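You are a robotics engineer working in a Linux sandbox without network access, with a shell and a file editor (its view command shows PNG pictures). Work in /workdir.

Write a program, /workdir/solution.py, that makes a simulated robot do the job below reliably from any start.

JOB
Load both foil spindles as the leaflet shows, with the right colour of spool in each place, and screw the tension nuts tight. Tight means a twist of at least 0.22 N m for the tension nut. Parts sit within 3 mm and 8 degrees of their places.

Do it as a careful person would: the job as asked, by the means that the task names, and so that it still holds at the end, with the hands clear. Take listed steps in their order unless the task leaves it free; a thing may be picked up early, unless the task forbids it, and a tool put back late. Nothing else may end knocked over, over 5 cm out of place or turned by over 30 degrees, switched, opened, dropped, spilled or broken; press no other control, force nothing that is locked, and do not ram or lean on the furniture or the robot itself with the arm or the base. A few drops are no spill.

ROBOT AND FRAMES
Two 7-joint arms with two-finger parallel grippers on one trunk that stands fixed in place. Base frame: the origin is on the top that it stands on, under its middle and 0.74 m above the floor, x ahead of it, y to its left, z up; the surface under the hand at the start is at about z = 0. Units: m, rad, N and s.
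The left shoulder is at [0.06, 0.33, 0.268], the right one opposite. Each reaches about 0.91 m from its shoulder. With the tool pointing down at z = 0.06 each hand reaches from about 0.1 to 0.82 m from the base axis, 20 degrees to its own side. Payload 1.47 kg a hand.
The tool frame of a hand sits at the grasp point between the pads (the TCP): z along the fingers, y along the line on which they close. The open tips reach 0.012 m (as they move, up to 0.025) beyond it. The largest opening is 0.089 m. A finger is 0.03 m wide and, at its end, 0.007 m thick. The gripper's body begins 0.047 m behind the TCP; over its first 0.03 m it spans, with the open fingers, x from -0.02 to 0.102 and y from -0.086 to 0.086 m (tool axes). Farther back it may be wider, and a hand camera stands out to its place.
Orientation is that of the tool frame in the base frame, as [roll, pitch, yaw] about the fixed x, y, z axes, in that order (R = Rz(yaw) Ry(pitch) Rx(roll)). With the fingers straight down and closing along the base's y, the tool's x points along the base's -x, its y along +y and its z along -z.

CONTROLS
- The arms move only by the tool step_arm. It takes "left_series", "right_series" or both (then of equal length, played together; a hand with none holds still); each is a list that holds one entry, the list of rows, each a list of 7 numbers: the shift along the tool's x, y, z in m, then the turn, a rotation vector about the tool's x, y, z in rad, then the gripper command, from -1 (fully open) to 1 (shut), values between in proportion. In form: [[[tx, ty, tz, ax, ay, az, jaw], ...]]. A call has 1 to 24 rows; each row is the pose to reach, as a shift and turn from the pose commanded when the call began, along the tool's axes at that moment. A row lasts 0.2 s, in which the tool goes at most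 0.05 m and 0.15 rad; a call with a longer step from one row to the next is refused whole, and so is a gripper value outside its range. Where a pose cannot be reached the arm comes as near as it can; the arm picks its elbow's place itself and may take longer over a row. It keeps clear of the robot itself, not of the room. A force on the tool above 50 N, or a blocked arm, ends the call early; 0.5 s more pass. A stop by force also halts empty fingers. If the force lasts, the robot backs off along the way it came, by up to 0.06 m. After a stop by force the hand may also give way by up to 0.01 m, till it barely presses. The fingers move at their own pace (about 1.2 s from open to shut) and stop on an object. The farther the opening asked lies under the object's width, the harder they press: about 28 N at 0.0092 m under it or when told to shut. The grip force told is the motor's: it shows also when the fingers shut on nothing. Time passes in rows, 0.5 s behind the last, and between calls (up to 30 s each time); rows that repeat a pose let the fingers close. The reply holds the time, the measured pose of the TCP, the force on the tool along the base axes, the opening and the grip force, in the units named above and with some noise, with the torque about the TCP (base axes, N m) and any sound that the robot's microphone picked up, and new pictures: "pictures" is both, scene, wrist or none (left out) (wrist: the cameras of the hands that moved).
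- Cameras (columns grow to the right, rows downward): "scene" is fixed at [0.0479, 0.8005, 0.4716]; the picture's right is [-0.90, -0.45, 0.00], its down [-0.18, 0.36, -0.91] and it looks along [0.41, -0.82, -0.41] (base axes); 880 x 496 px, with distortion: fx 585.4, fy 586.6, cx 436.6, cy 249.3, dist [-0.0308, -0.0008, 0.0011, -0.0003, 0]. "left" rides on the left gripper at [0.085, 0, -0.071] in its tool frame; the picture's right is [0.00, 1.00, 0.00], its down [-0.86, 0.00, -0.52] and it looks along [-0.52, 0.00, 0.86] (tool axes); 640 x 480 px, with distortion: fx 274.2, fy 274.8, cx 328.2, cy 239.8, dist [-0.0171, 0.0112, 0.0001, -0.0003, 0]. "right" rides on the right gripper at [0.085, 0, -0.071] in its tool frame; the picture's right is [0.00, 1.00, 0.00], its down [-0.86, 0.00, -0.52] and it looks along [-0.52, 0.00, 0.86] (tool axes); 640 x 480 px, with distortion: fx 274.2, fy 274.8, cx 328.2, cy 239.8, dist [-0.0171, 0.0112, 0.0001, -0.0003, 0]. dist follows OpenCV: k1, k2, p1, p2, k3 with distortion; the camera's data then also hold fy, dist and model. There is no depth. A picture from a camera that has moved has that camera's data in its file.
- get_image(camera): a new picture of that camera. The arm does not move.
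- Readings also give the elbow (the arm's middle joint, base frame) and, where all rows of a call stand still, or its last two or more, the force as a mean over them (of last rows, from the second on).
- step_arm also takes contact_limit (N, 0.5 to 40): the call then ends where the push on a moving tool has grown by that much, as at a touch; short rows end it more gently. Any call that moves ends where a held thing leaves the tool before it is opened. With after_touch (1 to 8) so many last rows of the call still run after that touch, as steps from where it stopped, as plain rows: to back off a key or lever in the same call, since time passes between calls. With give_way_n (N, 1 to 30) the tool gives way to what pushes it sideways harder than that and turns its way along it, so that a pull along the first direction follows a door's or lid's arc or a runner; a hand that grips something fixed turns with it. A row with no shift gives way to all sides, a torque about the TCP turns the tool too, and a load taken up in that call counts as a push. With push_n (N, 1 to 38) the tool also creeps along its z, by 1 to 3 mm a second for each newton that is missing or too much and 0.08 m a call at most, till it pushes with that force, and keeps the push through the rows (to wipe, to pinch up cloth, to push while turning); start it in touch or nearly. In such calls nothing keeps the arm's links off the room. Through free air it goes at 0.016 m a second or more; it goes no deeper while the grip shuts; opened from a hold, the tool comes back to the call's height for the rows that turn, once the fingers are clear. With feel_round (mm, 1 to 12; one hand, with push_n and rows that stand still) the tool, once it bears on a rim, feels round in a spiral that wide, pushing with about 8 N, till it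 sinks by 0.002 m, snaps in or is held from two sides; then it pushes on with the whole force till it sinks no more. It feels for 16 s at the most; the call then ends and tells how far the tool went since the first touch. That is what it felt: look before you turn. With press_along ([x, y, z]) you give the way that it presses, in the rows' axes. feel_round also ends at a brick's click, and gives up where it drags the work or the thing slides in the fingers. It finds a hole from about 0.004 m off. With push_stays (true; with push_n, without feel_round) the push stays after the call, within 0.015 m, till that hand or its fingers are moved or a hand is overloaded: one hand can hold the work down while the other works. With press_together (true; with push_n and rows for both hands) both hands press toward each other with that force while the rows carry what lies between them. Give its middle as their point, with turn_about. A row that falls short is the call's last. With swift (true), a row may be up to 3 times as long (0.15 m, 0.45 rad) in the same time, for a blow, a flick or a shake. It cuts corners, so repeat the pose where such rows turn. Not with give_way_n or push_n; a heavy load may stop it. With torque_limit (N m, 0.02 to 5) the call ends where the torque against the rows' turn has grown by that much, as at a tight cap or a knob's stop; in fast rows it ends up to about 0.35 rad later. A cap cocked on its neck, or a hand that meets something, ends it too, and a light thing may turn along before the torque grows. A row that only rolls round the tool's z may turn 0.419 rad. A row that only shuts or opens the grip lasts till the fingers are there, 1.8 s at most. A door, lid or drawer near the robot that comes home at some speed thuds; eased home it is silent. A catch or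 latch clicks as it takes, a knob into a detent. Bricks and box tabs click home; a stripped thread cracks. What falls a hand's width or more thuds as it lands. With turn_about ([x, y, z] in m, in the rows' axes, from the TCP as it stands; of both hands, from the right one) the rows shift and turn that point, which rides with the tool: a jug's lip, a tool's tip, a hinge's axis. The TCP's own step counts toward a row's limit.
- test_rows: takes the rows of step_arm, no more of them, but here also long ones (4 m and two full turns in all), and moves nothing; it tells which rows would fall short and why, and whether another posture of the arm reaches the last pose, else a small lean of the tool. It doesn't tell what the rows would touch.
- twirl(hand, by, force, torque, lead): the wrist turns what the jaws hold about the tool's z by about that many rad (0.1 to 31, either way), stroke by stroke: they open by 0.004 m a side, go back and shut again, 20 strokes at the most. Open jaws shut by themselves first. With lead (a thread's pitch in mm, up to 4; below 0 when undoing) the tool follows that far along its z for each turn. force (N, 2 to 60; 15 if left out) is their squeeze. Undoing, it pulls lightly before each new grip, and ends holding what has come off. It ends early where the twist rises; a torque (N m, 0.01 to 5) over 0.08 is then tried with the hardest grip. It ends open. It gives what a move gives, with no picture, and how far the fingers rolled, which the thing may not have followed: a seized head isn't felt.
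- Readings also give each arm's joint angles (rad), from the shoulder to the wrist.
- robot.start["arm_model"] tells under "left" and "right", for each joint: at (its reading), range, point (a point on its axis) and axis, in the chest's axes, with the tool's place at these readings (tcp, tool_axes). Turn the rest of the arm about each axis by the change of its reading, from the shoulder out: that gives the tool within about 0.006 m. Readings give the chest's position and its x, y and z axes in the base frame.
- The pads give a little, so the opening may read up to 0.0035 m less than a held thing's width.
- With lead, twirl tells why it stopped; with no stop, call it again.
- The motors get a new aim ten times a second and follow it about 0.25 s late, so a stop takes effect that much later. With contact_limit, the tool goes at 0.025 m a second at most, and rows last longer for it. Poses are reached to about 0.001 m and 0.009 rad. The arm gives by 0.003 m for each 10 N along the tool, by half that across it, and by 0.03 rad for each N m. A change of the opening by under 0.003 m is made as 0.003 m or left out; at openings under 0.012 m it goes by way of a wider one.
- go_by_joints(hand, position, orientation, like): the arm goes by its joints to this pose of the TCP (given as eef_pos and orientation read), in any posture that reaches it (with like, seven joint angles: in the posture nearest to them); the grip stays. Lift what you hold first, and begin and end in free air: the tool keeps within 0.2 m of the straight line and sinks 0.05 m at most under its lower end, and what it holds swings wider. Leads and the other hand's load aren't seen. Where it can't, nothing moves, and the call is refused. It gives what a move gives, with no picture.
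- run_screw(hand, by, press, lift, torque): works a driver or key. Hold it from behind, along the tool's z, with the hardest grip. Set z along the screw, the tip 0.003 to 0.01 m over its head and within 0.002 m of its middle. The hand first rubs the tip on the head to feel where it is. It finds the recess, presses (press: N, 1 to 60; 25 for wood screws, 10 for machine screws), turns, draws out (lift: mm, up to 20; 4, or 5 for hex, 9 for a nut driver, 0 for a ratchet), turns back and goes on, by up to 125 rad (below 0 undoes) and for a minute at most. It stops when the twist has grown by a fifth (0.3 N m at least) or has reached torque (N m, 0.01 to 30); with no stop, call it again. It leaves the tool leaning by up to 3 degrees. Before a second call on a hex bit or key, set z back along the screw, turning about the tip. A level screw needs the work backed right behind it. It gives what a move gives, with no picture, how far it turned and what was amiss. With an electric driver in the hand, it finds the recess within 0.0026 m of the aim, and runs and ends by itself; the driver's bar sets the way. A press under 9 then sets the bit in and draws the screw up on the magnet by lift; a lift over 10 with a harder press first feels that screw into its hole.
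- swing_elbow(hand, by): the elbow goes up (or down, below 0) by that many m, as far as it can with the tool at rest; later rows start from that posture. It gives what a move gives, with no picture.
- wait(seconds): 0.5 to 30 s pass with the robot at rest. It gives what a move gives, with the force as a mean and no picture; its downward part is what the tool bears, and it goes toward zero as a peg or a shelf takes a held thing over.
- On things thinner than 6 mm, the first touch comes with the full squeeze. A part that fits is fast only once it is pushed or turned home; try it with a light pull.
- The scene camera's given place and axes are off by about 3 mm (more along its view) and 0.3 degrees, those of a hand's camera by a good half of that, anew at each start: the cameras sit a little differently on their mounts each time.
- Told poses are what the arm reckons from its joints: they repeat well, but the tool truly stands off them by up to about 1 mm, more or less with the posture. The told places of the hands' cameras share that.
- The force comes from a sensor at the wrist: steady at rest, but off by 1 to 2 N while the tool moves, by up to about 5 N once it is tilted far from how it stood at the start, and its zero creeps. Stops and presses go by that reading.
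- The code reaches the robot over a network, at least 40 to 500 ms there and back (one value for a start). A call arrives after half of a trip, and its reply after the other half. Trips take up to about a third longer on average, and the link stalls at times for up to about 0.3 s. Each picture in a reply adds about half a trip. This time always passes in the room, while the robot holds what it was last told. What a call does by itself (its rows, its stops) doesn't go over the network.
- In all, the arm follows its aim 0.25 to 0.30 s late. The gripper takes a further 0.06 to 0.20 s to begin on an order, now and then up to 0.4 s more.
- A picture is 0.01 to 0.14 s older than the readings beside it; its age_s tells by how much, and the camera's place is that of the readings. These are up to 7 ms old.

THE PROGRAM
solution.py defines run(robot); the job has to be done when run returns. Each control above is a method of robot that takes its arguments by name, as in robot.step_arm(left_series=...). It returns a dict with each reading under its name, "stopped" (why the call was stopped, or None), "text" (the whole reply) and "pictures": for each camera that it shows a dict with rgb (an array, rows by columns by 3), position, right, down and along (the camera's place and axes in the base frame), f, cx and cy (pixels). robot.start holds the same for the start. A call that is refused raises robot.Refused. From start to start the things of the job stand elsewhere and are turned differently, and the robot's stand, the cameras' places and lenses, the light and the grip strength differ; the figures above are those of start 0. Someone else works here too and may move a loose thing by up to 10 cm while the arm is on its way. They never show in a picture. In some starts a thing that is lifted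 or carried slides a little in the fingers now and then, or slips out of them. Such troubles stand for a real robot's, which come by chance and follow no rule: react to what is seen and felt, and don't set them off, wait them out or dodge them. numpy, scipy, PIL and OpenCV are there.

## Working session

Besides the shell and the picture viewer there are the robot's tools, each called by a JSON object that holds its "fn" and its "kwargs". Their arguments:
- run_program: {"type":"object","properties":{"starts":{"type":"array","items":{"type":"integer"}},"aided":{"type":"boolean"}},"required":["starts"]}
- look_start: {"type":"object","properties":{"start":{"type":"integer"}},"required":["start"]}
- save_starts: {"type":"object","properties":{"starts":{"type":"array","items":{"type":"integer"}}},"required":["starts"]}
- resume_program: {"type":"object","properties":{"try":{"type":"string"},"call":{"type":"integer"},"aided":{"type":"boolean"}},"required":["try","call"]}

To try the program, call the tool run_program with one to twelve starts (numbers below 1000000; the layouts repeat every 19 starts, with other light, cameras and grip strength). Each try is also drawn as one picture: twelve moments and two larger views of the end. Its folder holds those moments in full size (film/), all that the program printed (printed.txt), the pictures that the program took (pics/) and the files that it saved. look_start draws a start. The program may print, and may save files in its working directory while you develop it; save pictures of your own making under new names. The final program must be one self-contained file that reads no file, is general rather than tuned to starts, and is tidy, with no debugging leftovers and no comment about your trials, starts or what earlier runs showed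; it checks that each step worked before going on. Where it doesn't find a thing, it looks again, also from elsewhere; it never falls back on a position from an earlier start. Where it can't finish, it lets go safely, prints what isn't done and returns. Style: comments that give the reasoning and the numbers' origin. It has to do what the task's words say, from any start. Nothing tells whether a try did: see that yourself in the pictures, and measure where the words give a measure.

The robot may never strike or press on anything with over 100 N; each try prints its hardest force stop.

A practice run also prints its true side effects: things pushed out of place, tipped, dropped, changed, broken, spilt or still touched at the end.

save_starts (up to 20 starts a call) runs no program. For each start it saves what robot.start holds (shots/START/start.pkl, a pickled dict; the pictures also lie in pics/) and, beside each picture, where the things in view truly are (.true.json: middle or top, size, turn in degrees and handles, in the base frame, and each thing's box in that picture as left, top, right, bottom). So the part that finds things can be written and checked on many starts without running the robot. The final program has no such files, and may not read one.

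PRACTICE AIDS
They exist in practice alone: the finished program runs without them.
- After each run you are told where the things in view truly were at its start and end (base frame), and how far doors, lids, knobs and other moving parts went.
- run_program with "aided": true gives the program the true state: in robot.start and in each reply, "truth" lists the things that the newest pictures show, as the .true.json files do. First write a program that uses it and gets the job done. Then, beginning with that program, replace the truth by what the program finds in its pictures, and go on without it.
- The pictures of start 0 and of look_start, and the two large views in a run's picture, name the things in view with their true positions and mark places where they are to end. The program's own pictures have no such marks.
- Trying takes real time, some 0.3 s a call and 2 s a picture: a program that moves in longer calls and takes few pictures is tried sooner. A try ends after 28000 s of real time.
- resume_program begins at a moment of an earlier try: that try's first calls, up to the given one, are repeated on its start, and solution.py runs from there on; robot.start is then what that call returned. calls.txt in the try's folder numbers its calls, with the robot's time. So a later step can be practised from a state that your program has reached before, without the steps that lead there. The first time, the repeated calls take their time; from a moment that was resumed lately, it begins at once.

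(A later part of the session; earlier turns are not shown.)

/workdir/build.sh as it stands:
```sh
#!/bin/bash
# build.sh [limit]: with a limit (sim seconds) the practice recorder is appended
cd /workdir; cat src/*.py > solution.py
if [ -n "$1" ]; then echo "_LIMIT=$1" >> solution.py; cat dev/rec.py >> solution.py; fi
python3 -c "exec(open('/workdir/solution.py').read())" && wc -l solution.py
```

```bash
cd /workdir && sed -n 301,600p src/60_job.py
```

```text
        be set down where the other arm reaches it, or turned nearer to the right way up."""
        pick = self.pick_for_seat(parts, seat)
        for tilt in self.tilts_toward(seat):
            pick = pick or self.best_pick(parts, tilt, lambda arm, held, q: self.approach_table(arm, held, tilt, q))
        return pick

    # ---- Taking and leaving ----

    def check_grip(self, arm):
        if arm.held and not arm.grips(arm.held.kind):
            kind, arm.held, self.last_seen = arm.held.kind, None, arm.pose.p
            self.room.tumbled.add(kind)
            arm.set_opening(2 * kind.radius + SLACK)
            raise Trouble(f"the {kind.name} is not in the fingers")

    def go_over(self, approach):
        """Bring the hand to the top of an approach, and look from there."""
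        self.park(self.other(approach.arm))
        self.tried.append(approach.posture)
        self.travel(approach.arm, approach.posture)
        return self.look(approach.arm)

    def confirm(self, arm, held, place):
        """The two ends of the way down to a place that has just been measured, if the arm
        can go that way from here."""
        path, fall = self.path(held, place)
        clearance = self.work_space(arm, held, place).sweep(arm.joints[None], [path[-2:]])[0]
        if clearance < 0 or fall > 1.2 * LONGEST_FALL:
            raise Trouble(f"the way down for the {held.kind.name} is not free")
        return path[-2:]

    def pick(self, approach):
        arm, held, kind, room = approach.arm, approach.held, approach.held.kind, self.room
        self.last_seen = approach.place.p
        part = room.find_again(self.go_over(approach), kind, approach.place)
        if not part:
            raise Trouble(f"the {kind.name} is not as it was seen before")
        top, low = self.confirm(arm, held, part.pose)
        arm.opening = 2 * kind.radius + SLACK
        arm.move(top)
        try:
            if not arm.move(low, step=0.005, contact_limit=TOUCH, pictures="wrist"):
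                raise Trouble(f"the fingers met something over the {kind.name}")
            match = fit(self.look(arm), kind, part.pose, on_table(0.006))
            if match.score < PRESENT or norm(match.pose.p - part.pose.p) > 0.005:
                raise Trouble(f"the {kind.name} is no longer between the fingers")
            middle = arm.pose.into(match.pose.p) * [1, 0, 1]      # shutting centres it
            arm.set_opening(0)
            room.loose.remove(part)
            arm.held = Part(kind, Pose(middle, held.pose.R))
            self.check_grip(arm)
        finally:
            arm.move(top, step=0.02)
        self.check_grip(arm)

    def let_go(self, arm, **options):
        kind, arm.held = arm.held.kind, None
        arm.set_opening(2 * kind.radius + SLACK, **options)

    def set_down(self, arm, tilts, seat=None):
        """Leave the held part on the table, at the first of these tilts that can be done."""
        approach = next(filter(None, (self.approach_table(arm, arm.held, tilt, arm.joints, seat)
                                      for tilt in tilts)), None)
        if not approach:
            raise Trouble(f"there is no place to set the {arm.held.kind.name} down")
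        held, place = arm.held, approach.place
        self.room.watch(self.go_over(approach))
        if any(part.solid.distance(place.p) < held.kind.radius + 0.005 for part in self.room.loose):
            raise Trouble("the place for setting down is taken")
        top, low = self.confirm(arm, held, place)
        arm.move(top)
        try:
            arm.move(low.shifted(-0.001 * UP), step=0.005, contact_limit=TOUCH)
            self.check_grip(arm)
            self.let_go(arm)
            self.room.loose.append(Part(held.kind, place))
        finally:
            arm.move(top)

    def lower(self, arm, height):
        """Lead the held part down its spindle until the tool is at this height. Where it
        lands on the tip, the shaft's shoulder or a hub, it feels round for the way on. The
        rows are shorter at first, as the part may start out in touch."""
        for _ in range(6):
            for end, step in ((arm.aim.p[2] - 0.03, 0.0025), (0, 0.005)):
                if arm.aim.p[2] < height or not arm.go_to_height(max(end, height - MM), step=step, contact_limit=PUSH):
                    break
            self.check_grip(arm)
            reached = arm.pose.p[2]
            if reached < height + SEAT_TOLERANCE:
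                return
            arm.move(rest=2, push_n=6, feel_round=4, press_along=(-UP @ arm.aim.R).tolist())
            self.check_grip(arm)
            if arm.pose.p[2] > reached - 0.0015:
                break
        raise Trouble(f"the {arm.held.kind.name} sticks {(arm.pose.p[2] - height) / MM:.0f} mm over its seat")

    def find_tip(self, view, spindle):
        """Where a spindle's tip is. The plate tells it within 3 mm, the tip itself better."""
        room = self.room
        plate_seen = room.measure_stand(view)
        tip = Pose(room.foot(spindle) + Stand.TIP * UP, np.eye(3))
        match = fit(view, Stud, tip, on_table(0.004), [part.solid for part in room.stacks[spindle]])
        if match.score > (0.25 if plate_seen else 0.3):
            return match.pose.p
        if plate_seen:
            return tip.p
        self.search(lambda views: views and room.measure_stand(views[-1]), near=room.stand.p)
        raise Trouble("the stand was not to be seen where it had been")

    def thread(self, approach, seat):
        """Put the held part on its spindle, and tell whether it is then seen in its seat.
        Part and tip are measured in one picture, so most of the camera's and the arm's
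        errors drop out."""
        arm, held = approach.arm, approach.held
        tip = self.find_tip(self.go_over(approach), seat.spindle)
        top, low = self.confirm(arm, held, Pose(np.r_[tip[:2], seat.height], approach.place.R))
        self.last_seen = tip
        arm.settle(top.shifted(-0.009 * UP))
        try:
            self.check_grip(arm)
            self.lower(arm, low.p[2])
            self.let_go(arm, pictures="wrist")
            return self.accept(seat, self.fit_on_spindle(fit, self.look(arm), seat, seat.height), PRESENT)
        finally:
            arm.go_to_height(top.p[2])

    def fit_on_spindle(self, fitter, view, seat, height):
        foot = self.room.foot(seat.spindle)
        return fitter(view, seat.kind, Pose(foot + height * UP, attitude(0, seat.tilt)),
                      freedom(np.diag([0.002, 0.002, 0.012])), [Rod(foot, foot + Stand.TIP * UP, Stand.SHAFT)])

    def accept(self, seat, match, least_score):
        """Count a seat as filled if the fit shows its part there. A spool that had stayed on
        a hub would be 12 mm too high; a view from above tells heights to about 6 mm."""
        filled = match.score > least_score and abs(match.pose.p[2] - seat.height) < 0.009
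        if filled:
            place = Pose(self.room.foot(seat.spindle) + seat.height * UP, match.pose.R)
            self.room.stacks[seat.spindle].append(Part(seat.kind, place))
        return filled

    def inspect(self, seat):
        """Look down a spindle for a part that was last over it. Tells whether it is in its
        seat. One that hangs higher up counts as loose, to be taken off and put on again."""
        view = self.go_over(self.approach_nut(seat.spindle))
        self.room.measure_stand(view)
        matches = [self.fit_on_spindle(fit_part, view, seat, height)
                   for height in np.arange(seat.height, Stand.TIP + seat.kind.height, 0.02)]
        if self.accept(seat, matches[0], 0.28):
            return True
        best = max(matches, key=lambda match: match.evidence)
        if best.score > FOUND:
            self.room.note([Part(seat.kind, best.pose, best.evidence)])
        return False

    def fetch(self, seat):
        """Get a part for this seat into a hand. Parts that are the right way up come first."""
        def candidates():
            parts = [part for part in self.room.loose if part.kind is seat.kind]
            return [part for part in parts if abs(part.tilt - seat.tilt) < 0.1] or parts

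        if not candidates():
            self.search(lambda views: candidates(), near=self.last_seen)
        if not candidates():
            self.room.tumbled.add(seat.kind)
            raise Trouble(f"no {seat.kind.name} is to be seen")
        approach = self.plan_pick(candidates(), seat)
        if not approach:
            self.search(lambda views: len(views) > 1, near=candidates()[0].pose.p)
            raise Trouble(f"no way to take the {seat.kind.name}")
        self.pick(approach)

    def load(self, seat):
        """One try at filling a seat, from whatever state the last try left."""
        if not any(arm.held for arm in self.arms):
            near = self.last_seen is not None and norm((self.last_seen - self.room.foot(seat.spindle))[:2]) < 0.06
            if near and self.inspect(seat):
                return
            self.fetch(seat)
        arm = next(arm for arm in self.arms if arm.held)
        approach = self.approach_seat(arm, arm.held, seat, arm.joints)
        if not approach:
            self.set_down(arm, self.tilts_toward(seat), seat)
            raise Trouble(f"the {seat.kind.name} needs another grip")
        if not self.thread(approach, seat):
            raise Trouble(f"the {seat.kind.name} is not to be seen in its place")

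    # ---- The nuts ----

    def approach_nut(self, spindle):
        """The way straight down to a spindle's nut that leaves the longest stroke for turning."""
        places, usable = ways_to_leave(NUT_HOLD, self.room.foot(spindle) + NUT_START * UP, 0), []
        paths = [self.path(NUT_HOLD, place)[0][-2:] for place in places]
        sink = paths[0][0].p[2] - paths[0][1].p[2]
        for arm in self.arms:
            space = self.work_space(arm, NUT_HOLD, places[0])
            ways = self.ways_down(arm, NUT_HOLD, places, paths, arm.joints)[:12]
            if ways:
                q = np.array([way.posture for way in ways])
                strokes = space.roll_room(q, 1, sink) + space.roll_room(q, -1, sink)
                usable += [replace(way, cost=way.cost + 12 / stroke)
                           for way, stroke in zip(ways, strokes) if stroke > 0.7]
        if not usable:
            raise Trouble("no room to turn the nut")
        return min(usable, key=COST)

    def spin(self, arm, space, nut, angle):
        """Turn a nut with a light grip, stroke by stroke, by this angle or until it is stiff."""
        sense, left, width = np.sign(angle), abs(angle), 2 * NUT.radius
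        while left > 0:
            arm.roll(-sense * space.roll_room(arm.joints[None], -sense)[0], then=width - LIGHT_GRIP)
            before, stroke = arm.aim, min(space.roll_room(arm.joints[None], sense)[0], left + 0.5)
            if stroke < 0.5:
                raise Trouble("no room to turn the nut")
            free = arm.roll(sense * stroke, lead=PITCH, then=width + NUT_SLACK, torque_limit=STIFF if sense > 0 else 1)
            if not free:
                stroke = (sense * turn_vector(before.R.T @ arm.aim.R)[2] + 0.1) % (2 * np.pi) - 0.1
                arm.set_opening(width + NUT_SLACK)
            nut.pose.p[2] = np.clip(nut.pose.p[2] - sense * stroke * PITCH / (2 * np.pi), NUT_HOME, NUT_START)
            left = (left - stroke) * free

    @staticmethod
    def tighten(arm, space, torque):
        """One slow stroke with the full grip. Tells whether the nut withstood this torque."""
        arm.roll(-min(space.roll_room(arm.joints[None], -1)[0], 0.6), then=0)
        arm.move(rest=2)    # the twist from shutting on the knurls dies away
        withstood = not arm.roll(0.58, rate=0.025, torque_limit=torque)
        arm.set_opening(2 * NUT.radius + NUT_SLACK)
        return withstood

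    def screw(self, seat):
        """Run a nut down its stud, then tighten it with the full grip."""
        nut, approach = self.room.stacks[seat.spindle][-1], self.approach_nut(seat.spindle)
        arm, view = approach.arm, self.go_over(approach)
        self.room.measure_stand(view)
        match = fit(view, NUT, nut.pose, on_table(0.003))
        if match.score < PRESENT:
            self.search(lambda views: views and self.room.measure_stand(views[-1]), near=self.room.stand.p)
            raise Trouble("the nut is not to be seen on its stud")
        place = Pose(match.pose.p, approach.place.R)
        top, low = self.confirm(arm, NUT_HOLD, place)
        space, width = self.work_space(arm, NUT_HOLD, place), 2 * NUT.radius
        arm.opening = width + NUT_SLACK
        arm.move(top)
        try:
            if not arm.move(low, step=0.005, contact_limit=TOUCH):
                raise Trouble("the fingers met something over the nut")
            for _ in range(2):
                self.spin(arm, space, nut, 2 * np.pi * ((nut.pose.p[2] - NUT_HOME) / PITCH + 1))
                if nut.pose.p[2] < NUT_HOME + PITCH:
                    break
            else:   # stiff well before the spring: a crossed thread is undone, not forced
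                self.spin(arm, space, nut, 2 * np.pi * (nut.pose.p[2] - NUT_START) / PITCH - 1)
                raise Trouble("the nut got stiff too early")
            if not any(self.tighten(arm, space, TIGHT) for _ in range(3)):
                raise Trouble("the nut is not tight yet")
            self.tighten(arm, space, FIRM)
        finally:
            arm.set_opening(width + SLACK)
            arm.go_to_height(top.p[2])

    # ---- All together ----

    def persist(self, name, step, *args):
        """Try a step until it works. Each try starts from what is seen and felt then, so even
        a refused call or a computation that fails on an odd picture is worth another."""
        self.tried, self.last_seen = [], None
        for _ in range(TRIES):
            try:
                step(*args)
                return True
            except Exception as trouble:
                print(f"{name}: {trouble}")
        return False

    def clear(self, arm):
        if arm.held:
            self.set_down(arm, arm.held.kind.rests())
        self.park(arm)

    def run(self):
        steps = [("finding the things", self.first_survey)]
        for seat in seats():
            steps.append((f"putting the {seat}", self.load, seat))
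            if seat.kind is NUT:
                steps.append((f"tightening the {seat}", self.screw, seat))
        while steps and self.persist(*steps[0]):
            steps.pop(0)
        for arm in self.parking:
            self.persist(f"clearing the {arm.side} hand", self.clear, arm)
        print("Not done: " + "; ".join(step[0] for step in steps) if steps else "Both spindles are loaded and tight.")


def run(robot):
    Job(robot).run()
```

```bash
cd /workdir && ls; ls src dev runs; cat dev/rec.py; cat dev/notes.sh; head -30 solution.py
```

```text
build.sh
dev
pics
runs
shots
solution.py
src
start0
dev:
a.png
b.png
cam.py
collect.py
crops.py
data.py
dry.py
dryall.sh
exp1.py
exp2.py
exp3.py
exp4.py
exp_common.py
exp_model.py
exp_nut.py
fits.py
leaf0.png
lib.py
lib0.py
lowers.py
m0.png
m1.png
mont.py
notes.sh
plot.py
rec.py
replay.py
rooms.pkl
rooms.py
rows.pkl
show.py
sub.py
summ.py
summ2.py
t.py
t10.py
t11.py
t12.py
t13.py
t14.py
t15.py
t16.py
t17.py
t18.py
t19.py
t2.py
t20.py
t21.py
t22.py
t23.py
t24.py
t25.py
t26.py
t27.py
t28.py
t29.py
t3.py
t30.py
t31.py
t32.py
t33.py
t4.py
t40.py
t41.py
t42.py
t43.py
t44.py
t45.py
t46.py
t5.py
t6.py
t7.py
t8.py
t9.py
truths.pkl
vis.py
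worlds.pkl

runs:
002_start1
003_start2
004_start2
005_start2
006_start2
007_start2
008_start2
009_start2
010_start20
010_start22
010_start29
010_start33
011_start21
011_start23
011_start24
011_start25
011_start26
011_start27
011_start28
011_start31
011_start32
011_start34
011_start37
011_start38
012_start30
012_start35
012_start36
012_start39
012_start41
012_start43
012_start44
012_start48
012_start49
012_start54
013_start57
013_start61
013_start66
013_start69
014_start57
014_start61
014_start66
014_start69
015_start76
015_start77
015_start78
015_start85
015_start86
015_start93
016_start85
017_start36
018_start102
018_start105
018_start109
018_start112
018_start95
018_start96
018_start98
018_start99

src:
10_geometry.py
20_things.py
30_view.py
35_find.py
40_arm.py
50_control.py
55_holds.py
60_job.py

import pickle as _pickle, builtins as _builtins
class _Rec:
    """Practice only: records every call and reply."""
    def __init__(s,robot):
        s._r=robot; s.start=robot.start; s.Refused=robot.Refused; s._f=open('log.pkl','wb'); s._n=-1; s._put('start',{},robot.start)
    def _put(s,name,kw,r):
        r=dict(r); s._n+=1; s._t=r.get('time_s',0)
        if r.get('pictures'): r['pictures']={c:{**{k:v for k,v in p.items() if k!='rgb'},'sum':int(p['rgb'].astype('int64').sum())} for c,p in r['pictures'].items()}
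        _pickle.dump((name,kw,r),s._f); s._f.flush()
    def __getattr__(s,name):
        def f(**kw):
            if s._t>_LIMIT: raise _Enough()
            try: r=getattr(s._r,name)(**kw)
            except s.Refused as e: s._put(name,kw,{'refused':str(e)}); raise
            s._put(name,kw,r); return r
        return f
class _Enough(BaseException): pass
_run=run
def run(robot):
    global print
    rec=_Rec(robot)
    def print(*a):
        import sys,traceback
        e=sys.exc_info()[1]
        with open('notes.txt','a') as f:
            if e and not isinstance(e,(Trouble,_Enough)): traceback.print_exc(file=f)
            _builtins.print(f"[{rec._n}]",*a,file=f)
        if not e or isinstance(e,_Enough): _builtins.print(str(a[0])[:100])
    try: _run(rec)
    except _Enough: print('cut off')
for d in /workdir/runs/$1_*; do echo "== ${d##*/}"; [ -f $d/notes.txt ] && grep -v 'Both spindles' $d/notes.txt | sed 's/putting the //; s/ on the / /; s/ spindle:/:/' | cut -c1-${2:-150} | head -${3:-30}; done
from dataclasses import dataclass, replace
from functools import cached_property
from itertools import product
from operator import attrgetter

import cv2
import numpy as np
from scipy.spatial.transform import Rotation

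MM = 0.001
UP = np.array([0.0, 0.0, 1.0])
HANDS = ("left", "right")
HEADINGS = np.radians(np.arange(0, 360, 15))


# --------------------------------------------------------------------------------------
# Geometry
# --------------------------------------------------------------------------------------

def norm(v):
    return np.sqrt(np.einsum("...i,...i", v, v))


def unit(v):
    v = np.asarray(v, float)
    return v / np.maximum(norm(v), 1e-12)[..., None]


def level(heading):
    """The horizontal unit vector with this compass heading."""
```

```bash
cd /workdir && bash dev/notes.sh 018; cat dev/show.py; python3 dev/show.py 018/109 50 62; echo; python3 dev/show.py 018/109 248 262
```

```text
== 018_start102
== 018_start105
[56] brake disc left: the brake disc is not to be seen in its place
[278] tension spring right: no free way for the left arm
== 018_start109
[54] brake disc right: the brake disc is not in the fingers
[253] tension nut left: the tension nut is not in the fingers
== 018_start112
== 018_start95
== 018_start96
[155] double cone right: no free way for the right arm
[163] double cone right: the way down for the double cone is not free
[231] end cone left: the end cone is no longer between the fingers
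[233] end cone left: the end cone is not as it was seen before
[313] tension nut left: the tension nut is not in the fingers
== 018_start98
== 018_start99
"""show.py RUN first last: one line per call."""
from vis import *
from data import *
import sys
def brief(rep):
    return ' | '.join(l for l in rep['text'].split('\n') if not l.startswith(('left_','right_','chest','time_s','truth','picture')) and 'camera' not in l and 'joints allow' not in l).split('; the commanded')[0].replace('the force on the tool changed by as much as was asked','contact').replace('; the commanded pose is now the measured one','')
def side_of(kw): return kw.get('hand') or ('left' if 'left_series' in kw else 'right')
def line(i,name,kw,rep):
    s=side_of(kw)
    if 'refused' in rep: return f"{i} {name} {s[0]} REFUSED {rep['refused'][:200]}"
    T=toolpose(rep,s); opt=''.join(k[0].upper() for k in kw if k in('contact_limit','feel_round','torque_limit','pictures'))
    dq=' dq%.2f'%np.abs(np.array(rep[s+'_joint angles'])-kw['like']).max() if 'like' in kw else ''
    return f"{i} {rep['time_s']:.0f}s {name[:2]}{opt} {s[0]} {(T.p*1e3).round(1).tolist()} w{rep[s+'_gripper_width']*1e3:.1f} F{np.round(rep[s+'_contact_force'],1).tolist()}{dq} {brief(rep)[:220]}".replace(', ',' ')
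if __name__=='__main__':
    L=log(glob.glob('/workdir/runs/'+sys.argv[1].replace('/','_start'))[0])
    for i in range(max(1,int(sys.argv[2])),min(len(L),int(sys.argv[3])+1)): print(line(i,*L[i]))
50 97s st l [398.8 37.7 204.6] w37.5 F[0.3 0.5 -0.2] head pan tilt: [-0.003 1.073]
51 100s stC l [399.1 37.8 174.3] w37.5 F[0.2 0.3 -0.6] head pan tilt: [-0.003 1.073]
52 104s stC l [398.6 37.7 85.4] w14.3 F[0.3 0.0 0.0] head pan tilt: [-0.003 1.073] | stopped in row 19 (left hand): the held thing left the tool
53 105s st l [398.9 37.3 85.3] w56.1 F[0.4 0.3 0.3] head pan tilt: [-0.003 1.073]
54 107s st l [398.3 38.1 213.4] w56.1 F[0.4 0.6 -0.5] head pan tilt: [-0.003 1.073]
55 109s go l [395.5 38.6 216.8] w56.1 F[0.3 0.7 0.2] dq0.12 head pan tilt: [-0.003 1.073]
56 110s go l [394.8 33.1 216.0] w56.1 F[0.0 0.3 0.2] dq0.24 head pan tilt: [-0.003 1.073]
57 111s stP l [395.1 33.5 215.6] w56.1 F[0.2 0.4 0.0] head pan tilt: [-0.003 1.073]
58 115s go l [169.0 -36.9 88.9] w56.1 F[0.1 0.6 0.0] dq0.06 head pan tilt: [-0.003 1.073]
59 116s stP l [169.6 -36.8 89.3] w56.1 F[0.0 0.7 0.0] head pan tilt: [-0.003 1.073]
60 118s st l [169.6 -36.8 89.3] w60.1 F[0.0 0.6 0.0] head pan tilt: [-0.003 1.073]
61 121s stCP l [169.4 -36.7 29.8] w60.1 F[0.5 0.8 0.2] head pan tilt: [-0.003 1.073]
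62 122s st l [169.5 -36.8 29.7] w40.9 F[0.5 0.9 0.7] head pan tilt: [-0.003 1.073]

248 464s stP l [407.1 409.3 96.2] w41.8 F[-0.6 0.7 -0.4] head pan tilt: [-0.003 1.073]
249 466s st l [408.4 410.4 96.1] w50.8 F[-0.7 0.9 -0.1] head pan tilt: [-0.003 1.073]
250 469s stCP l [408.5 410.1 36.4] w50.8 F[-0.5 0.7 -0.3] head pan tilt: [-0.003 1.073]
251 470s st l [408.7 410.1 35.9] w32.9 F[-0.3 0.3 -0.3] head pan tilt: [-0.003 1.073]
252 472s st l [408.5 410.5 95.8] w0.0 F[-0.6 0.8 -0.1] head pan tilt: [-0.003 1.073] | stopped in row 4 (left hand): the held thing left the tool
253 473s st l [408.6 410.6 95.7] w51.2 F[-0.5 0.9 -0.1] head pan tilt: [-0.003 1.073]
254 475s go l [542.3 196.4 201.1] w51.2 F[-0.2 0.5 0.2] dq0.05 head pan tilt: [-0.003 1.073]
255 477s go l [521.5 -3.9 227.7] w51.2 F[-0.2 0.9 -0.3] dq0.10 head pan tilt: [-0.003 1.073]
256 478s go l [313.1 -137.0 95.8] w51.2 F[-0.8 0.8 0.3] dq0.04 head pan tilt: [-0.003 1.073]
257 479s stP l [313.4 -136.9 95.7] w51.2 F[-0.1 0.6 0.3] head pan tilt: [-0.003 1.073]
258 480s st l [313.3 -136.9 95.7] w51.2 F[0.0 0.7 0.2] head pan tilt: [-0.003 1.073]
259 484s stCP l [313.0 -136.8 36.0] w51.2 F[-0.5 1.1 0.3] head pan tilt: [-0.003 1.073]
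260 485s st l [312.9 -136.6 35.9] w33.2 F[-0.5 1.0 0.7] head pan tilt: [-0.003 1.073]
261 487s st l [313.1 -136.3 95.5] w33.2 F[-0.6 1.0 -0.8] head pan tilt: [-0.003 1.073]
262 488s go l [481.5 -103.2 256.4] w33.2 F[-0.5 0.7 -1.3] dq0.05 head pan tilt: [-0.003 1.073]
```

```bash
cd /workdir && cat > src/00_head.py <<'EOF'
"""Load both foil spindles as the leaflet shows, and screw the tension nuts tight.

The hand cameras survey the table. Each thing is found by its colour and then located by
fitting its known edges to the picture. For each place on the spindles, in the leaflet's
order, the program chooses an arm, a hold and a free way, takes the part, measures part and
spindle tip in one picture, and leads the part down by feel. The nuts are run down with a
light grip and tightened against a torque limit. Each step is checked, and where it did not
work it is tried again from what is then seen.
"""

EOF
./build.sh 1800
```

```text
1931 solution.py
```

{"fn": "run_program", "kwargs": {"starts": [116,119,120,122,123,125,126,127,129,130,132], "aided": true}}

```text
start 116: the program ran to its end; ended at 728 s after 339 calls; force stops 0; side effects: none; picture: runs/019_start116/film.png
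truly, at the start (base frame, m): spindle stand middle [0.444, -0.035, 0.085], turned -86.0 degrees; brake disc middle [0.361, 0.343, 0.005], turned -30.0 degrees; end cone middle [0.159, 0.043, 0.011], turned -55.0 degrees; wide foil spool middle [0.553, -0.209, 0.025], turned 108.0 degrees; double cone middle [0.291, 0.084, 0.017], turned -24.0 degrees; narrow foil spool middle [0.311, 0.211, 0.015], turned -163.0 degrees; end cone middle [0.217, 0.179, 0.011], turned -72.0 degrees; tension spring middle [0.416, 0.173, 0.01], turned 36.0 degrees; brake disc middle [0.325, 0.015, 0.005], turned -164.0 degrees; end cone middle [0.358, -0.284, 0.011], turned -9.0 degrees; narrow foil spool middle [0.429, -0.238, 0.015], turned -19.0 degrees; double cone middle [0.497, -0.325, 0.017], turned -152.0 degrees; wide foil spool middle [0.576, 0.052, 0.025], turned 17.0 degrees; end cone middle [0.241, -0.261, 0.011], turned -93.0 degrees; tension nut middle [0.257, 0.368, 0.008], turned 121.0 degrees; tension nut middle [0.364, -0.399, 0.008], turned 31.0 degrees
truly, at the end (base frame, m): spindle stand middle [0.443, -0.035, 0.085], turned -86.0 degrees; brake disc middle [0.448, -0.097, 0.021], turned -30.0 degrees; end cone middle [0.448, -0.097, 0.037], turned -103.0 degrees; wide foil spool middle [0.439, 0.027, 0.061], turned 154.0 degrees; double cone middle [0.448, -0.097, 0.071], turned -24.0 degrees; narrow foil spool middle [0.439, 0.027, 0.111], turned -147.0 degrees; end cone middle [0.448, -0.097, 0.125], turned -87.0 degrees; tension spring middle [0.448, -0.097, 0.146], turned 50.0 degrees; brake disc middle [0.439, 0.026, 0.021], turned -119.0 degrees; end cone middle [0.439, 0.026, 0.037], turned 34.0 degrees; narrow foil spool middle [0.448, -0.097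, 0.051], turned -3.0 degrees; double cone middle [0.439, 0.027, 0.091], turned -152.0 degrees; wide foil spool middle [0.448, -0.097, 0.101], turned 32.0 degrees; end cone middle [0.439, 0.027, 0.125], turned -108.0 degrees; tension spring middle [0.44, 0.027, 0.146], turned -123.0 degrees; tension nut middle [0.448, -0.097, 0.164], turned -60.0 degrees
Both spindles are loaded and tight.

start 119: the program ran to its end; ended at 698 s after 341 calls; force stops 0; side effects: none; picture: runs/019_start119/film.png
truly, at the start (base frame, m): spindle stand middle [0.44, 0.099, 0.085], turned 166.0 degrees; brake disc middle [0.243, 0.242, 0.005], turned 143.0 degrees; end cone middle [0.227, 0.13, 0.011], turned -117.0 degrees; wide foil spool middle [0.459, -0.095, 0.025], turned 178.0 degrees; double cone middle [0.182, 0.381, 0.017], turned 78.0 degrees; narrow foil spool middle [0.36, 0.327, 0.015], turned -107.0 degrees; end cone middle [0.234, 0.463, 0.011], turned -119.0 degrees; tension spring middle [0.392, 0.451, 0.01], turned 169.0 degrees; end cone middle [0.211, 0.056, 0.011], turned -176.0 degrees; narrow foil spool middle [0.564, -0.12, 0.015], turned 89.0 degrees; double cone middle [0.134, -0.042, 0.017], turned 67.0 degrees; wide foil spool middle [0.349, 0.238, 0.025], turned 146.0 degrees; end cone middle [0.128, -0.125, 0.011], turned -101.0 degrees; tension spring middle [0.412, -0.038, 0.01], turned -8.0 degrees; tension nut middle [0.304, 0.462, 0.008], turned -156.0 degrees; tension nut middle [0.335, -0.1, 0.008], turned 135.0 degrees
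truly, at the end (base frame, m): spindle stand middle [0.44, 0.099, 0.085], turned 166.0 degrees; brake disc middle [0.5, 0.085, 0.021], turned 108.0 degrees; end cone middle [0.5, 0.085, 0.037], turned -41.0 degrees; wide foil spool middle [0.5, 0.085, 0.061], turned 178.0 degrees; double cone middle [0.5, 0.085, 0.091], turned 78.0 degrees; narrow foil spool middle [0.5, 0.085, 0.111], turned -138.0 degrees; end cone middle [0.5, 0.084, 0.125], turned -150.0 degrees; tension spring middle [0.38, 0.114, 0.146], turned 124.0 degrees; brake disc middle [0.379, 0.114, 0.021], turned -139.0 degrees; end cone middle [0.38, 0.114, 0.037], turned -135.0 degrees; narrow foil spool middle [0.38, 0.115, 0.051], turned 43.0 degrees; double cone middle [0.38, 0.114, 0.071], turned 111.0 degrees; wide foil spool middle [0.38, 0.114, 0.101], turned 131.0 degrees; end cone middle [0.38, 0.114, 0.125], turned -71.0 degrees; tension spring middle [0.5, 0.085, 0.146], turned 52.0 degrees; tension nut middle [0.5, 0.085, 0.164], turned 161.0 degrees
Both spindles are loaded and tight.

start 120: the program ran to its end; ended at 716 s after 357 calls; force stops 0; side effects: none; picture: runs/019_start120/film.png
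truly, at the start (base frame, m): spindle stand middle [0.518, -0.147, 0.085], turned 92.0 degrees; brake disc middle [0.325, -0.075, 0.005], turned -123.0 degrees; end cone middle [0.263, 0.056, 0.011], turned -61.0 degrees; wide foil spool middle [0.351, -0.26, 0.025], turned -73.0 degrees; double cone middle [0.31, 0.273, 0.017], turned 25.0 degrees; narrow foil spool middle [0.407, 0.161, 0.015], turned -72.0 degrees; end cone middle [0.223, 0.134, 0.011], turned -95.0 degrees; tension spring middle [0.421, -0.056, 0.01], turned 107.0 degrees; brake disc middle [0.26, -0.39, 0.005], turned -18.0 degrees; end cone middle [0.39, -0.546, 0.011], turned -59.0 degrees; narrow foil spool middle [0.415, -0.431, 0.015], turned 77.0 degrees; double cone middle [0.509, -0.336, 0.017], turned 73.0 degrees; wide foil spool middle [0.394, 0.057, 0.025], turned 44.0 degrees; end cone middle [0.264, -0.455, 0.011], turned -89.0 degrees; tension spring middle [0.249, -0.14, 0.01], turned 0.0 degrees; tension nut middle [0.338, 0.194, 0.008], turned -93.0 degrees
truly, at the end (base frame, m): spindle stand middle [0.518, -0.147, 0.085], turned 92.0 degrees; brake disc middle [0.52, -0.209, 0.021], turned -20.0 degrees; end cone middle [0.52, -0.209, 0.037], turned -119.0 degrees; wide foil spool middle [0.52, -0.209, 0.061], turned -103.0 degrees; double cone middle [0.52, -0.208, 0.091], turned -4.0 degrees; narrow foil spool middle [0.52, -0.208, 0.111], turned 3.0 degrees; end cone middle [0.516, -0.085, 0.125], turned -50.0 degrees; tension spring middle [0.516, -0.084, 0.146], turned 137.0 degrees; brake disc middle [0.516, -0.084, 0.021], turned 42.0 degrees; end cone middle [0.515, -0.084, 0.037], turned -30.0 degrees; narrow foil spool middle [0.516, -0.084, 0.051], turned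 32.0 degrees; double cone middle [0.516, -0.084, 0.071], turned 13.0 degrees; wide foil spool middle [0.516, -0.084, 0.101], turned 59.0 degrees; end cone middle [0.52, -0.208, 0.125], turned 0.0 degrees; tension spring middle [0.52, -0.208, 0.146], turned 60.0 degrees; tension nut middle [0.52, -0.209, 0.164], turned 161.0 degrees
Both spindles are loaded and tight.

start 122: the program ran to its end; ended at 806 s after 384 calls; force stops 0; side effects: none; picture: runs/019_start122/film.png
truly, at the start (base frame, m): 
truly, at the end (base frame, m): spindle stand middle [0.49, -0.163, 0.085], turned 147.0 degrees; brake disc middle [0.438, -0.129, 0.021], turned -30.0 degrees; end cone middle [0.542, -0.196, 0.037], turned 61.0 degrees; wide foil spool middle [0.542, -0.196, 0.061], turned 9.0 degrees; double cone middle [0.542, -0.196, 0.091], turned 54.0 degrees; narrow foil spool middle [0.542, -0.196, 0.111], turned 77.0 degrees; end cone middle [0.542, -0.196, 0.125], turned -133.0 degrees; tension spring middle [0.543, -0.197, 0.146], turned -130.0 degrees; brake disc middle [0.543, -0.197, 0.021], turned -104.0 degrees; end cone middle [0.438, -0.13, 0.125], turned 15.0 degrees; narrow foil spool middle [0.438, -0.129, 0.051], turned -164.0 degrees; double cone middle [0.438, -0.13, 0.071], turned 120.0 degrees; wide foil spool middle [0.438, -0.13, 0.101], turned 123.0 degrees; end cone middle [0.438, -0.13, 0.037], turned 134.0 degrees; tension spring middle [0.439, -0.13, 0.146], turned 45.0 degrees; tension nut middle [0.438, -0.13, 0.164], turned -46.0 degrees
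Both spindles are loaded and tight.

start 123: the program ran to its end; ended at 851 s after 348 calls; force stops 0; side effects: none; picture: runs/019_start123/film.png
truly, at the start (base frame, m): 
truly, at the end (base frame, m): spindle stand middle [0.469, 0.0, 0.085], turned -28.0 degrees; brake disc middle [0.415, 0.03, 0.021], turned 165.0 degrees; end cone middle [0.415, 0.03, 0.037], turned 15.0 degrees; wide foil spool middle [0.415, 0.03, 0.061], turned 0.0 degrees; double cone middle [0.415, 0.03, 0.091], turned 23.0 degrees; narrow foil spool middle [0.415, 0.029, 0.111], turned -20.0 degrees; end cone middle [0.524, -0.029, 0.125], turned -36.0 degrees; tension spring middle [0.524, -0.028, 0.146], turned 68.0 degrees; brake disc middle [0.524, -0.029, 0.021], turned 92.0 degrees; end cone middle [0.524, -0.029, 0.037], turned -114.0 degrees; narrow foil spool middle [0.524, -0.029, 0.051], turned 36.0 degrees; double cone middle [0.524, -0.028, 0.071], turned -3.0 degrees; wide foil spool middle [0.525, -0.029, 0.101], turned -125.0 degrees; end cone middle [0.415, 0.029, 0.125], turned -37.0 degrees; tension spring middle [0.415, 0.03, 0.146], turned 34.0 degrees; tension nut middle [0.414, 0.03, 0.164], turned -91.0 degrees
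Both spindles are loaded and tight.

start 125: the program ran to its end; ended at 850 s after 363 calls; force stops 0; side effects: none; picture: runs/019_start125/film.png
truly, at the start (base frame, m): spindle stand middle [0.429, 0.107, 0.085], turned -94.0 degrees; brake disc middle [0.308, -0.08, 0.005], turned 177.0 degrees; end cone middle [0.341, 0.471, 0.011], turned 128.0 degrees; wide foil spool middle [0.48, -0.097, 0.025], turned -117.0 degrees; double cone middle [0.247, 0.223, 0.017], turned 144.0 degrees; narrow foil spool middle [0.439, 0.398, 0.015], turned -69.0 degrees; end cone middle [0.233, 0.37, 0.011], turned -79.0 degrees; tension spring middle [0.555, 0.154, 0.01], turned 22.0 degrees; brake disc middle [0.491, -0.225, 0.005], turned -92.0 degrees; end cone middle [0.367, -0.36, 0.011], turned 26.0 degrees; narrow foil spool middle [0.384, -0.214, 0.015], turned -42.0 degrees; double cone middle [0.191, 0.123, 0.017], turned -1.0 degrees; wide foil spool middle [0.389, 0.306, 0.025], turned -69.0 degrees; tension spring middle [0.295, -0.203, 0.01], turned 139.0 degrees; tension nut middle [0.316, 0.283, 0.008], turned 171.0 degrees; tension nut middle [0.302, -0.344, 0.008], turned 4.0 degrees
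truly, at the end (base frame, m): spindle stand middle [0.429, 0.108, 0.085], turned -93.0 degrees; brake disc middle [0.433, 0.169, 0.021], turned -73.0 degrees; end cone middle [0.433, 0.169, 0.037], turned 37.0 degrees; wide foil spool middle [0.433, 0.169, 0.061], turned -132.0 degrees; double cone middle [0.425, 0.046, 0.071], turned 145.0 degrees; narrow foil spool middle [0.432, 0.169, 0.111], turned -129.0 degrees; end cone middle [0.425, 0.046, 0.125], turned -94.0 degrees; tension spring middle [0.425, 0.045, 0.146], turned 66.0 degrees; brake disc middle [0.425, 0.046, 0.021], turned -40.0 degrees; end cone middle [0.425, 0.046, 0.037], turned -123.0 degrees; narrow foil spool middle [0.425, 0.046, 0.051], turned -75.0 degrees; double cone middle [0.433, 0.169, 0.091], turned 45.0 degrees; wide foil spool middle [0.425, 0.046, 0.101], turned -84.0 degrees; end cone middle [0.432, 0.169, 0.125], turned -135.0 degrees; tension spring middle [0.432, 0.17, 0.146], turned 139.0 degrees; tension nut middle [0.432, 0.169, 0.164], turned 126.0 degrees
Both spindles are loaded and tight.

start 126: the program ran to its end; ended at 717 s after 344 calls; force stops 0; side effects: none; picture: runs/019_start126/film.png
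truly, at the start (base frame, m): 
truly, at the end (base frame, m): spindle stand middle [0.484, 0.05, 0.085], turned -160.0 degrees; brake disc middle [0.542, 0.071, 0.021], turned 34.0 degrees; end cone middle [0.542, 0.071, 0.037], turned 85.0 degrees; wide foil spool middle [0.542, 0.071, 0.061], turned 52.0 degrees; narrow foil spool middle [0.542, 0.072, 0.111], turned -134.0 degrees; end cone middle [0.542, 0.071, 0.125], turned -106.0 degrees; tension spring middle [0.426, 0.029, 0.146], turned 119.0 degrees; brake disc middle [0.425, 0.029, 0.021], turned 161.0 degrees; end cone middle [0.425, 0.029, 0.037], turned -157.0 degrees; narrow foil spool middle [0.425, 0.03, 0.051], turned 17.0 degrees; double cone middle [0.426, 0.03, 0.071], turned 40.0 degrees; wide foil spool middle [0.426, 0.03, 0.101], turned 91.0 degrees; end cone middle [0.425, 0.03, 0.125], turned -112.0 degrees; tension spring middle [0.543, 0.071, 0.146], turned -143.0 degrees; tension nut middle [0.542, 0.071, 0.164], turned -15.0 degrees; tension nut middle [0.425, 0.03, 0.164], turned -142.0 degrees
Both spindles are loaded and tight.

start 127: the program ran to its end; ended at 684 s after 319 calls; force stops 0; side effects: none; picture: runs/019_start127/film.png
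truly, at the start (base frame, m): 
truly, at the end (base frame, m): spindle stand middle [0.545, -0.148, 0.085], turned 18.0 degrees; brake disc middle [0.604, -0.129, 0.021], turned -29.0 degrees; end cone middle [0.486, -0.167, 0.037], turned 172.0 degrees; wide foil spool middle [0.486, -0.167, 0.061], turned -32.0 degrees; double cone middle [0.486, -0.167, 0.091], turned -45.0 degrees; narrow foil spool middle [0.487, -0.167, 0.111], turned -141.0 degrees; end cone middle [0.604, -0.129, 0.125], turned -139.0 degrees; tension spring middle [0.604, -0.129, 0.146], turned 178.0 degrees; brake disc middle [0.486, -0.168, 0.021], turned 43.0 degrees; end cone middle [0.604, -0.129, 0.037], turned 61.0 degrees; narrow foil spool middle [0.604, -0.129, 0.051], turned -81.0 degrees; double cone middle [0.604, -0.129, 0.071], turned 2.0 degrees; wide foil spool middle [0.604, -0.129, 0.101], turned 134.0 degrees; end cone middle [0.486, -0.167, 0.125], turned -21.0 degrees; tension spring middle [0.486, -0.167, 0.146], turned 91.0 degrees; tension nut middle [0.604, -0.129, 0.164], turned 107.0 degrees
Both spindles are loaded and tight.

start 129: the program ran to its end; ended at 670 s after 324 calls; force stops 0; side effects: none; picture: runs/019_start129/film.png
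truly, at the start (base frame, m): 
truly, at the end (base frame, m): spindle stand middle [0.328, -0.175, 0.085], turned 164.0 degrees; brake disc middle [0.388, -0.193, 0.021], turned 153.0 degrees; end cone middle [0.388, -0.193, 0.037], turned -161.0 degrees; wide foil spool middle [0.388, -0.193, 0.061], turned -94.0 degrees; narrow foil spool middle [0.388, -0.192, 0.111], turned -63.0 degrees; end cone middle [0.388, -0.192, 0.125], turned -80.0 degrees; tension spring middle [0.269, -0.158, 0.146], turned 87.0 degrees; brake disc middle [0.269, -0.158, 0.021], turned 76.0 degrees; narrow foil spool middle [0.269, -0.159, 0.051], turned 72.0 degrees; double cone middle [0.388, -0.192, 0.091], turned -105.0 degrees; wide foil spool middle [0.268, -0.158, 0.101], turned 142.0 degrees; end cone middle [0.268, -0.158, 0.125], turned -58.0 degrees; tension spring middle [0.388, -0.192, 0.146], turned -158.0 degrees; tension nut middle [0.269, -0.158, 0.164], turned -98.0 degrees; tension nut middle [0.388, -0.193, 0.164], turned -86.0 degrees
Both spindles are loaded and tight.

start 130: the program ran to its end; ended at 772 s after 338 calls; force stops 0; side effects: none; picture: runs/019_start130/film.png
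truly, at the start (base frame, m): spindle stand middle [0.453, -0.035, 0.085], turned -90.0 degrees; brake disc middle [0.339, 0.179, 0.005], turned -135.0 degrees; end cone middle [0.194, 0.069, 0.011], turned -134.0 degrees; wide foil spool middle [0.446, -0.218, 0.025], turned -38.0 degrees; double cone middle [0.582, 0.015, 0.017], turned 165.0 degrees; narrow foil spool middle [0.451, 0.3, 0.015], turned -84.0 degrees; end cone middle [0.143, 0.231, 0.011], turned -84.0 degrees; tension spring middle [0.415, 0.226, 0.01], turned -166.0 degrees; brake disc middle [0.322, -0.059, 0.005], turned 158.0 degrees; end cone middle [0.153, -0.203, 0.011], turned -73.0 degrees; narrow foil spool middle [0.596, -0.295, 0.015], turned 173.0 degrees; double cone middle [0.566, -0.166, 0.017], turned -146.0 degrees; wide foil spool middle [0.481, 0.168, 0.025], turned -47.0 degrees; end cone middle [0.276, -0.266, 0.011], turned -125.0 degrees; tension spring middle [0.589, -0.075, 0.01], turned 34.0 degrees; tension nut middle [0.228, 0.351, 0.008], turned -93.0 degrees
truly, at the end (base frame, m): spindle stand middle [0.453, -0.035, 0.085], turned -90.0 degrees; brake disc middle [0.453, 0.027, 0.021], turned -120.0 degrees; end cone middle [0.453, 0.027, 0.037], turned -91.0 degrees; wide foil spool middle [0.453, 0.027, 0.061], turned -26.0 degrees; double cone middle [0.453, 0.027, 0.091], turned -165.0 degrees; narrow foil spool middle [0.453, 0.027, 0.111], turned -114.0 degrees; end cone middle [0.453, 0.027, 0.125], turned -23.0 degrees; tension spring middle [0.454, 0.027, 0.146], turned 179.0 degrees; brake disc middle [0.453, -0.097, 0.021], turned 122.0 degrees; end cone middle [0.453, -0.097, 0.037], turned -35.0 degrees; narrow foil spool middle [0.453, -0.097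, 0.051], turned -128.0 degrees; double cone middle [0.453, -0.096, 0.071], turned 87.0 degrees; wide foil spool middle [0.453, -0.097, 0.101], turned -78.0 degrees; end cone middle [0.453, -0.096, 0.125], turned -125.0 degrees; tension spring middle [0.453, -0.097, 0.146], turned 64.0 degrees; tension nut middle [0.453, 0.027, 0.164], turned -121.0 degrees
Both spindles are loaded and tight.

start 132: the program ran to its end; ended at 899 s after 389 calls; force stops 0; side effects: none; picture: runs/019_start132/film.png
truly, at the start (base frame, m): 
truly, at the end (base frame, m): spindle stand middle [0.436, 0.074, 0.085], turned -91.0 degrees; brake disc middle [0.435, 0.012, 0.021], turned 150.0 degrees; end cone middle [0.435, 0.012, 0.037], turned -25.0 degrees; wide foil spool middle [0.438, 0.136, 0.061], turned 152.0 degrees; double cone middle [0.438, 0.136, 0.091], turned -175.0 degrees; narrow foil spool middle [0.438, 0.136, 0.111], turned -17.0 degrees; end cone middle [0.435, 0.012, 0.125], turned 167.0 degrees; tension spring middle [0.438, 0.136, 0.146], turned 129.0 degrees; brake disc middle [0.438, 0.136, 0.021], turned -5.0 degrees; end cone middle [0.438, 0.136, 0.037], turned 55.0 degrees; narrow foil spool middle [0.435, 0.012, 0.051], turned -71.0 degrees; double cone middle [0.435, 0.012, 0.071], turned -21.0 degrees; wide foil spool middle [0.435, 0.012, 0.101], turned 44.0 degrees; end cone middle [0.439, 0.136, 0.125], turned -17.0 degrees; tension spring middle [0.435, 0.012, 0.146], turned 128.0 degrees; tension nut middle [0.435, 0.012, 0.164], turned 161.0 degrees
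Both spindles are loaded and tight.
```

```bash
cd /workdir; bash dev/notes.sh 019; ls runs/019_start116 runs/019_start116/film; cat runs/019_start116/printed.txt | cut -c1-300
```

```text
== 019_start116
== 019_start119
[32] brake disc right: the brake disc is no longer between the fingers
[36] brake disc right: the brake disc is not as it was seen before
== 019_start120
== 019_start122
[82] end cone right: the end cone is not in the fingers
[100] end cone right: the end cone needs another grip
[241] end cone right: the end cone needs another grip
== 019_start123
== 019_start125
[205] end cone left: the end cone sticks 2 mm over its seat
[256] tension spring right: the tension spring is not in the fingers
== 019_start126
[229] tension spring right: the tension spring is not in the fingers
== 019_start127
== 019_start129
== 019_start130
[130] double cone right: the double cone is not in the fingers
== 019_start132
[36] brake disc right: the brake disc is no longer between the fingers
[129] double cone left: the double cone is no longer between the fingers
[159] double cone right: the double cone is not as it was seen before
runs/019_start116:
calls.txt
film
film.png
log.pkl
notes.txt
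pics
printed.txt
solution.py

runs/019_start116/film:
00_0s.png
01_23s.png
02_58s.png
03_90s.png
04_132s.png
05_167s.png
06_241s.png
07_300s.png
08_413s.png
09_511s.png
10_666s.png
11_728s.png
Both spindles are loaded and tight.
```

```bash
cd /workdir && sed -i "s/'truth','picture'/'truth','picture','head pan'/" dev/show.py; python3 dev/show.py 019/125 196 216; echo; python3 dev/show.py 019/122 78 110; echo;  python3 dev/show.py 019/122 230 250
```

```text
196 431s go l [424.6 -114.9 202.9] w40.8 F[0.4 0.0 0.9] dq0.04 
197 433s go l [475.2 154.7 251.4] w40.8 F[0.5 0.1 0.9] dq0.02 
198 434s go l [420.3 211.5 225.8] w40.8 F[0.3 -0.3 0.8] dq0.02 
199 436s stP l [420.8 213.1 225.6] w40.8 F[0.7 -0.5 0.4] 
200 438s st l [431.6 174.7 219.5] w40.3 F[0.5 -0.3 0.6] 
201 439s st l [432.4 173.9 216.8] w40.3 F[0.5 -0.3 1.0] 
202 442s stC l [432.4 173.9 186.2] w40.3 F[-0.2 -2.8 2.2] 
203 445s stC l [432.4 173.9 157.9] w40.3 F[-0.7 -1.0 2.1] stopped in row 7 (left hand): contact
204 462s stF l [432.1 172.6 157.3] w40.3 F[-1.5 10.2 6.3] the left tool went since the first touch: [-0.0007 -0.0013 -0.0004]
205 464s st l [430.8 168.2 222.8] w40.3 F[0.2 -0.3 0.6] 
206 465s go l [462.5 181.2 248.6] w40.3 F[-0.3 -0.7 0.5] dq0.02 
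207 467s go l [454.5 208.2 225.5] w40.3 F[-0.4 -1.0 0.0] dq0.00 
208 468s stP l [454.5 208.0 225.6] w40.3 F[-0.4 -1.0 0.1] 
209 469s st l [433.5 171.6 222.1] w40.3 F[0.0 -0.4 0.5] 
210 470s st l [433.3 171.9 218.8] w40.3 F[0.0 -0.6 0.4] 
211 474s stC l [433.3 171.6 189.3] w40.3 F[-0.3 -1.8 0.6] 
212 476s stC l [433.5 171.5 158.7] w40.3 F[-0.4 -1.0 4.7] 
213 478s stP l [433.5 171.5 158.7] w59.5 F[0.5 -0.8 0.6] 
214 480s st l [433.5 171.7 228.8] w59.5 F[0.2 -0.9 0.5] 
215 483s go l [233.7 375.4 102.3] w59.5 F[0.2 -0.8 0.4] dq0.02 
216 485s stP l [232.5 375.9 101.2] w59.5 F[0.4 -0.6 1.0] 

78 154s st r [465.7 -323.0 89.7] w60.1 F[-0.2 0.5 -0.1] 
79 157s stCP r [465.2 -322.5 29.4] w60.1 F[-0.2 0.6 -0.1] 
80 159s st r [465.0 -322.5 29.5] w42.0 F[-0.1 0.7 -0.1] 
81 161s st r [465.1 -322.5 89.3] w22.4 F[-0.1 0.6 -0.4] stopped in row 4 (right hand): the held thing left the tool
82 162s st r [465.1 -322.6 89.3] w60.1 F[0.0 0.5 -0.4] 
83 166s go r [673.3 -325.9 172.6] w60.1 F[0.2 0.9 0.0] dq0.02 
84 168s go r [666.6 -392.4 203.9] w60.1 F[0.0 0.6 -0.3] dq0.03 
85 169s go r [394.7 -463.8 99.2] w60.1 F[0.4 0.3 -0.1] dq0.03 
86 170s stP r [395.2 -463.5 99.1] w60.1 F[0.7 0.5 -0.2] 
87 172s st r [394.3 -463.0 99.1] w60.1 F[0.8 0.6 -0.2] 
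88 175s stCP r [394.9 -462.8 38.9] w60.1 F[0.8 0.4 -0.2] 
89 177s st r [394.5 -462.9 39.0] w42.0 F[0.6 0.2 -0.1] 
90 179s st r [394.0 -462.9 98.8] w42.0 F[0.7 0.4 -0.6] 
91 182s go r [584.4 -245.0 247.8] w42.0 F[0.5 0.3 -0.6] dq0.01 
92 184s go r [539.2 -15.6 518.2] w42.0 F[0.1 1.0 -0.6] dq0.01 
93 186s go r [539.4 -221.3 722.2] w42.0 F[0.0 0.5 -0.3] dq0.03 
94 188s go r [431.3 -56.6 211.2] w42.0 F[0.1 0.6 -0.5] dq0.02 
95 190s go r [306.1 -80.3 93.5] w42.0 F[0.1 0.7 -0.8] dq0.03 
96 191s stP r [306.4 -79.9 93.6] w42.0 F[0.0 0.6 -0.8] 
97 194s st r [307.5 -82.7 94.5] w42.0 F[-0.2 0.8 -0.6] 
98 197s stC r [307.9 -83.1 33.6] w42.0 F[0.1 0.7 -0.1] 
99 198s st r [307.6 -82.9 33.6] w60.1 F[0.0 0.7 -0.4] 
100 200s st r [306.9 -83.1 94.3] w60.1 F[-0.3 0.6 -0.6] 
101 201s go r [287.1 -84.7 106.4] w60.1 F[-0.1 0.4 -0.7] dq0.00 
102 203s go r [287.0 -82.1 101.8] w60.1 F[0.4 0.6 -0.4] dq0.23 
103 204s go r [279.9 -59.9 94.4] w60.1 F[0.3 -0.2 -0.5] dq0.02 
104 206s go r [283.2 -39.4 88.7] w60.1 F[0.7 0.4 -0.6] dq0.01 
105 206s stP r [283.0 -39.7 89.0] w60.1 F[0.6 0.3 -0.6] 
106 208s st r [290.2 -41.2 88.6] w60.1 F[0.4 0.3 -0.4] 
107 212s stCP r [290.7 -41.0 29.1] w60.1 F[0.3 0.2 -0.7] 
108 214s st r [290.6 -41.0 29.1] w40.5 F[0.2 0.2 -0.6] 
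109 215s st r [290.6 -41.0 88.9] w40.5 F[0.4 0.2 -0.6] 
110 217s go r [365.6 -55.6 174.7] w40.5 F[-0.1 0.5 -0.8] dq0.26 

230 451s stCP r [463.2 -308.3 26.7] w60.1 F[0.7 -0.4 0.1] 
231 453s st r [463.2 -308.2 26.9] w42.0 F[0.7 -0.2 0.3] 
232 455s st r [463.2 -307.8 86.7] w41.6 F[0.5 -0.1 -0.4] 
233 459s go r [573.4 -261.4 240.2] w41.6 F[0.6 -0.3 -0.1] dq0.08 
234 461s go r [540.6 -33.9 435.1] w41.6 F[0.0 -0.3 -0.2] dq0.01 
235 463s go r [450.1 -71.9 196.3] w41.6 F[0.1 0.0 -0.2] dq0.02 
236 465s go r [281.1 -89.2 91.4] w41.6 F[-0.1 0.0 -0.5] dq0.02 
237 466s stP r [281.0 -89.2 91.3] w41.6 F[-0.1 -0.1 -0.4] 
238 468s st r [281.3 -92.0 91.8] w41.6 F[0.3 -0.1 -0.1] 
239 472s stC r [282.4 -92.0 31.2] w41.6 F[0.1 -0.3 0.0] stopped in row 13 (right hand): contact
240 473s st r [282.4 -92.0 31.2] w59.6 F[0.0 -0.2 -0.2] 
241 474s st r [281.6 -92.5 91.2] w59.6 F[0.3 0.0 -0.3] 
242 477s go r [285.7 -41.2 121.0] w59.6 F[0.3 -0.4 -0.7] dq0.02 
243 478s go r [215.4 -50.1 91.3] w59.6 F[0.8 -0.6 -0.4] dq0.04 
244 479s go r [257.3 -49.1 88.7] w59.6 F[0.6 -0.4 0.1] dq0.07 
245 480s stP r [257.3 -49.2 88.7] w59.6 F[0.6 -0.4 0.0] 
246 482s st r [256.0 -51.0 88.6] w59.6 F[0.6 -0.3 0.0] 
247 485s stCP r [255.8 -51.1 28.7] w59.6 F[0.9 -0.5 -0.1] 
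248 487s st r [255.9 -51.0 28.8] w40.5 F[0.7 -0.5 0.2] 
249 488s st r [255.5 -51.1 89.0] w40.5 F[1.1 -0.6 -0.3] 
250 490s go r [349.8 -34.4 165.7] w40.5 F[0.0 -0.3 -0.5] dq0.04 
```

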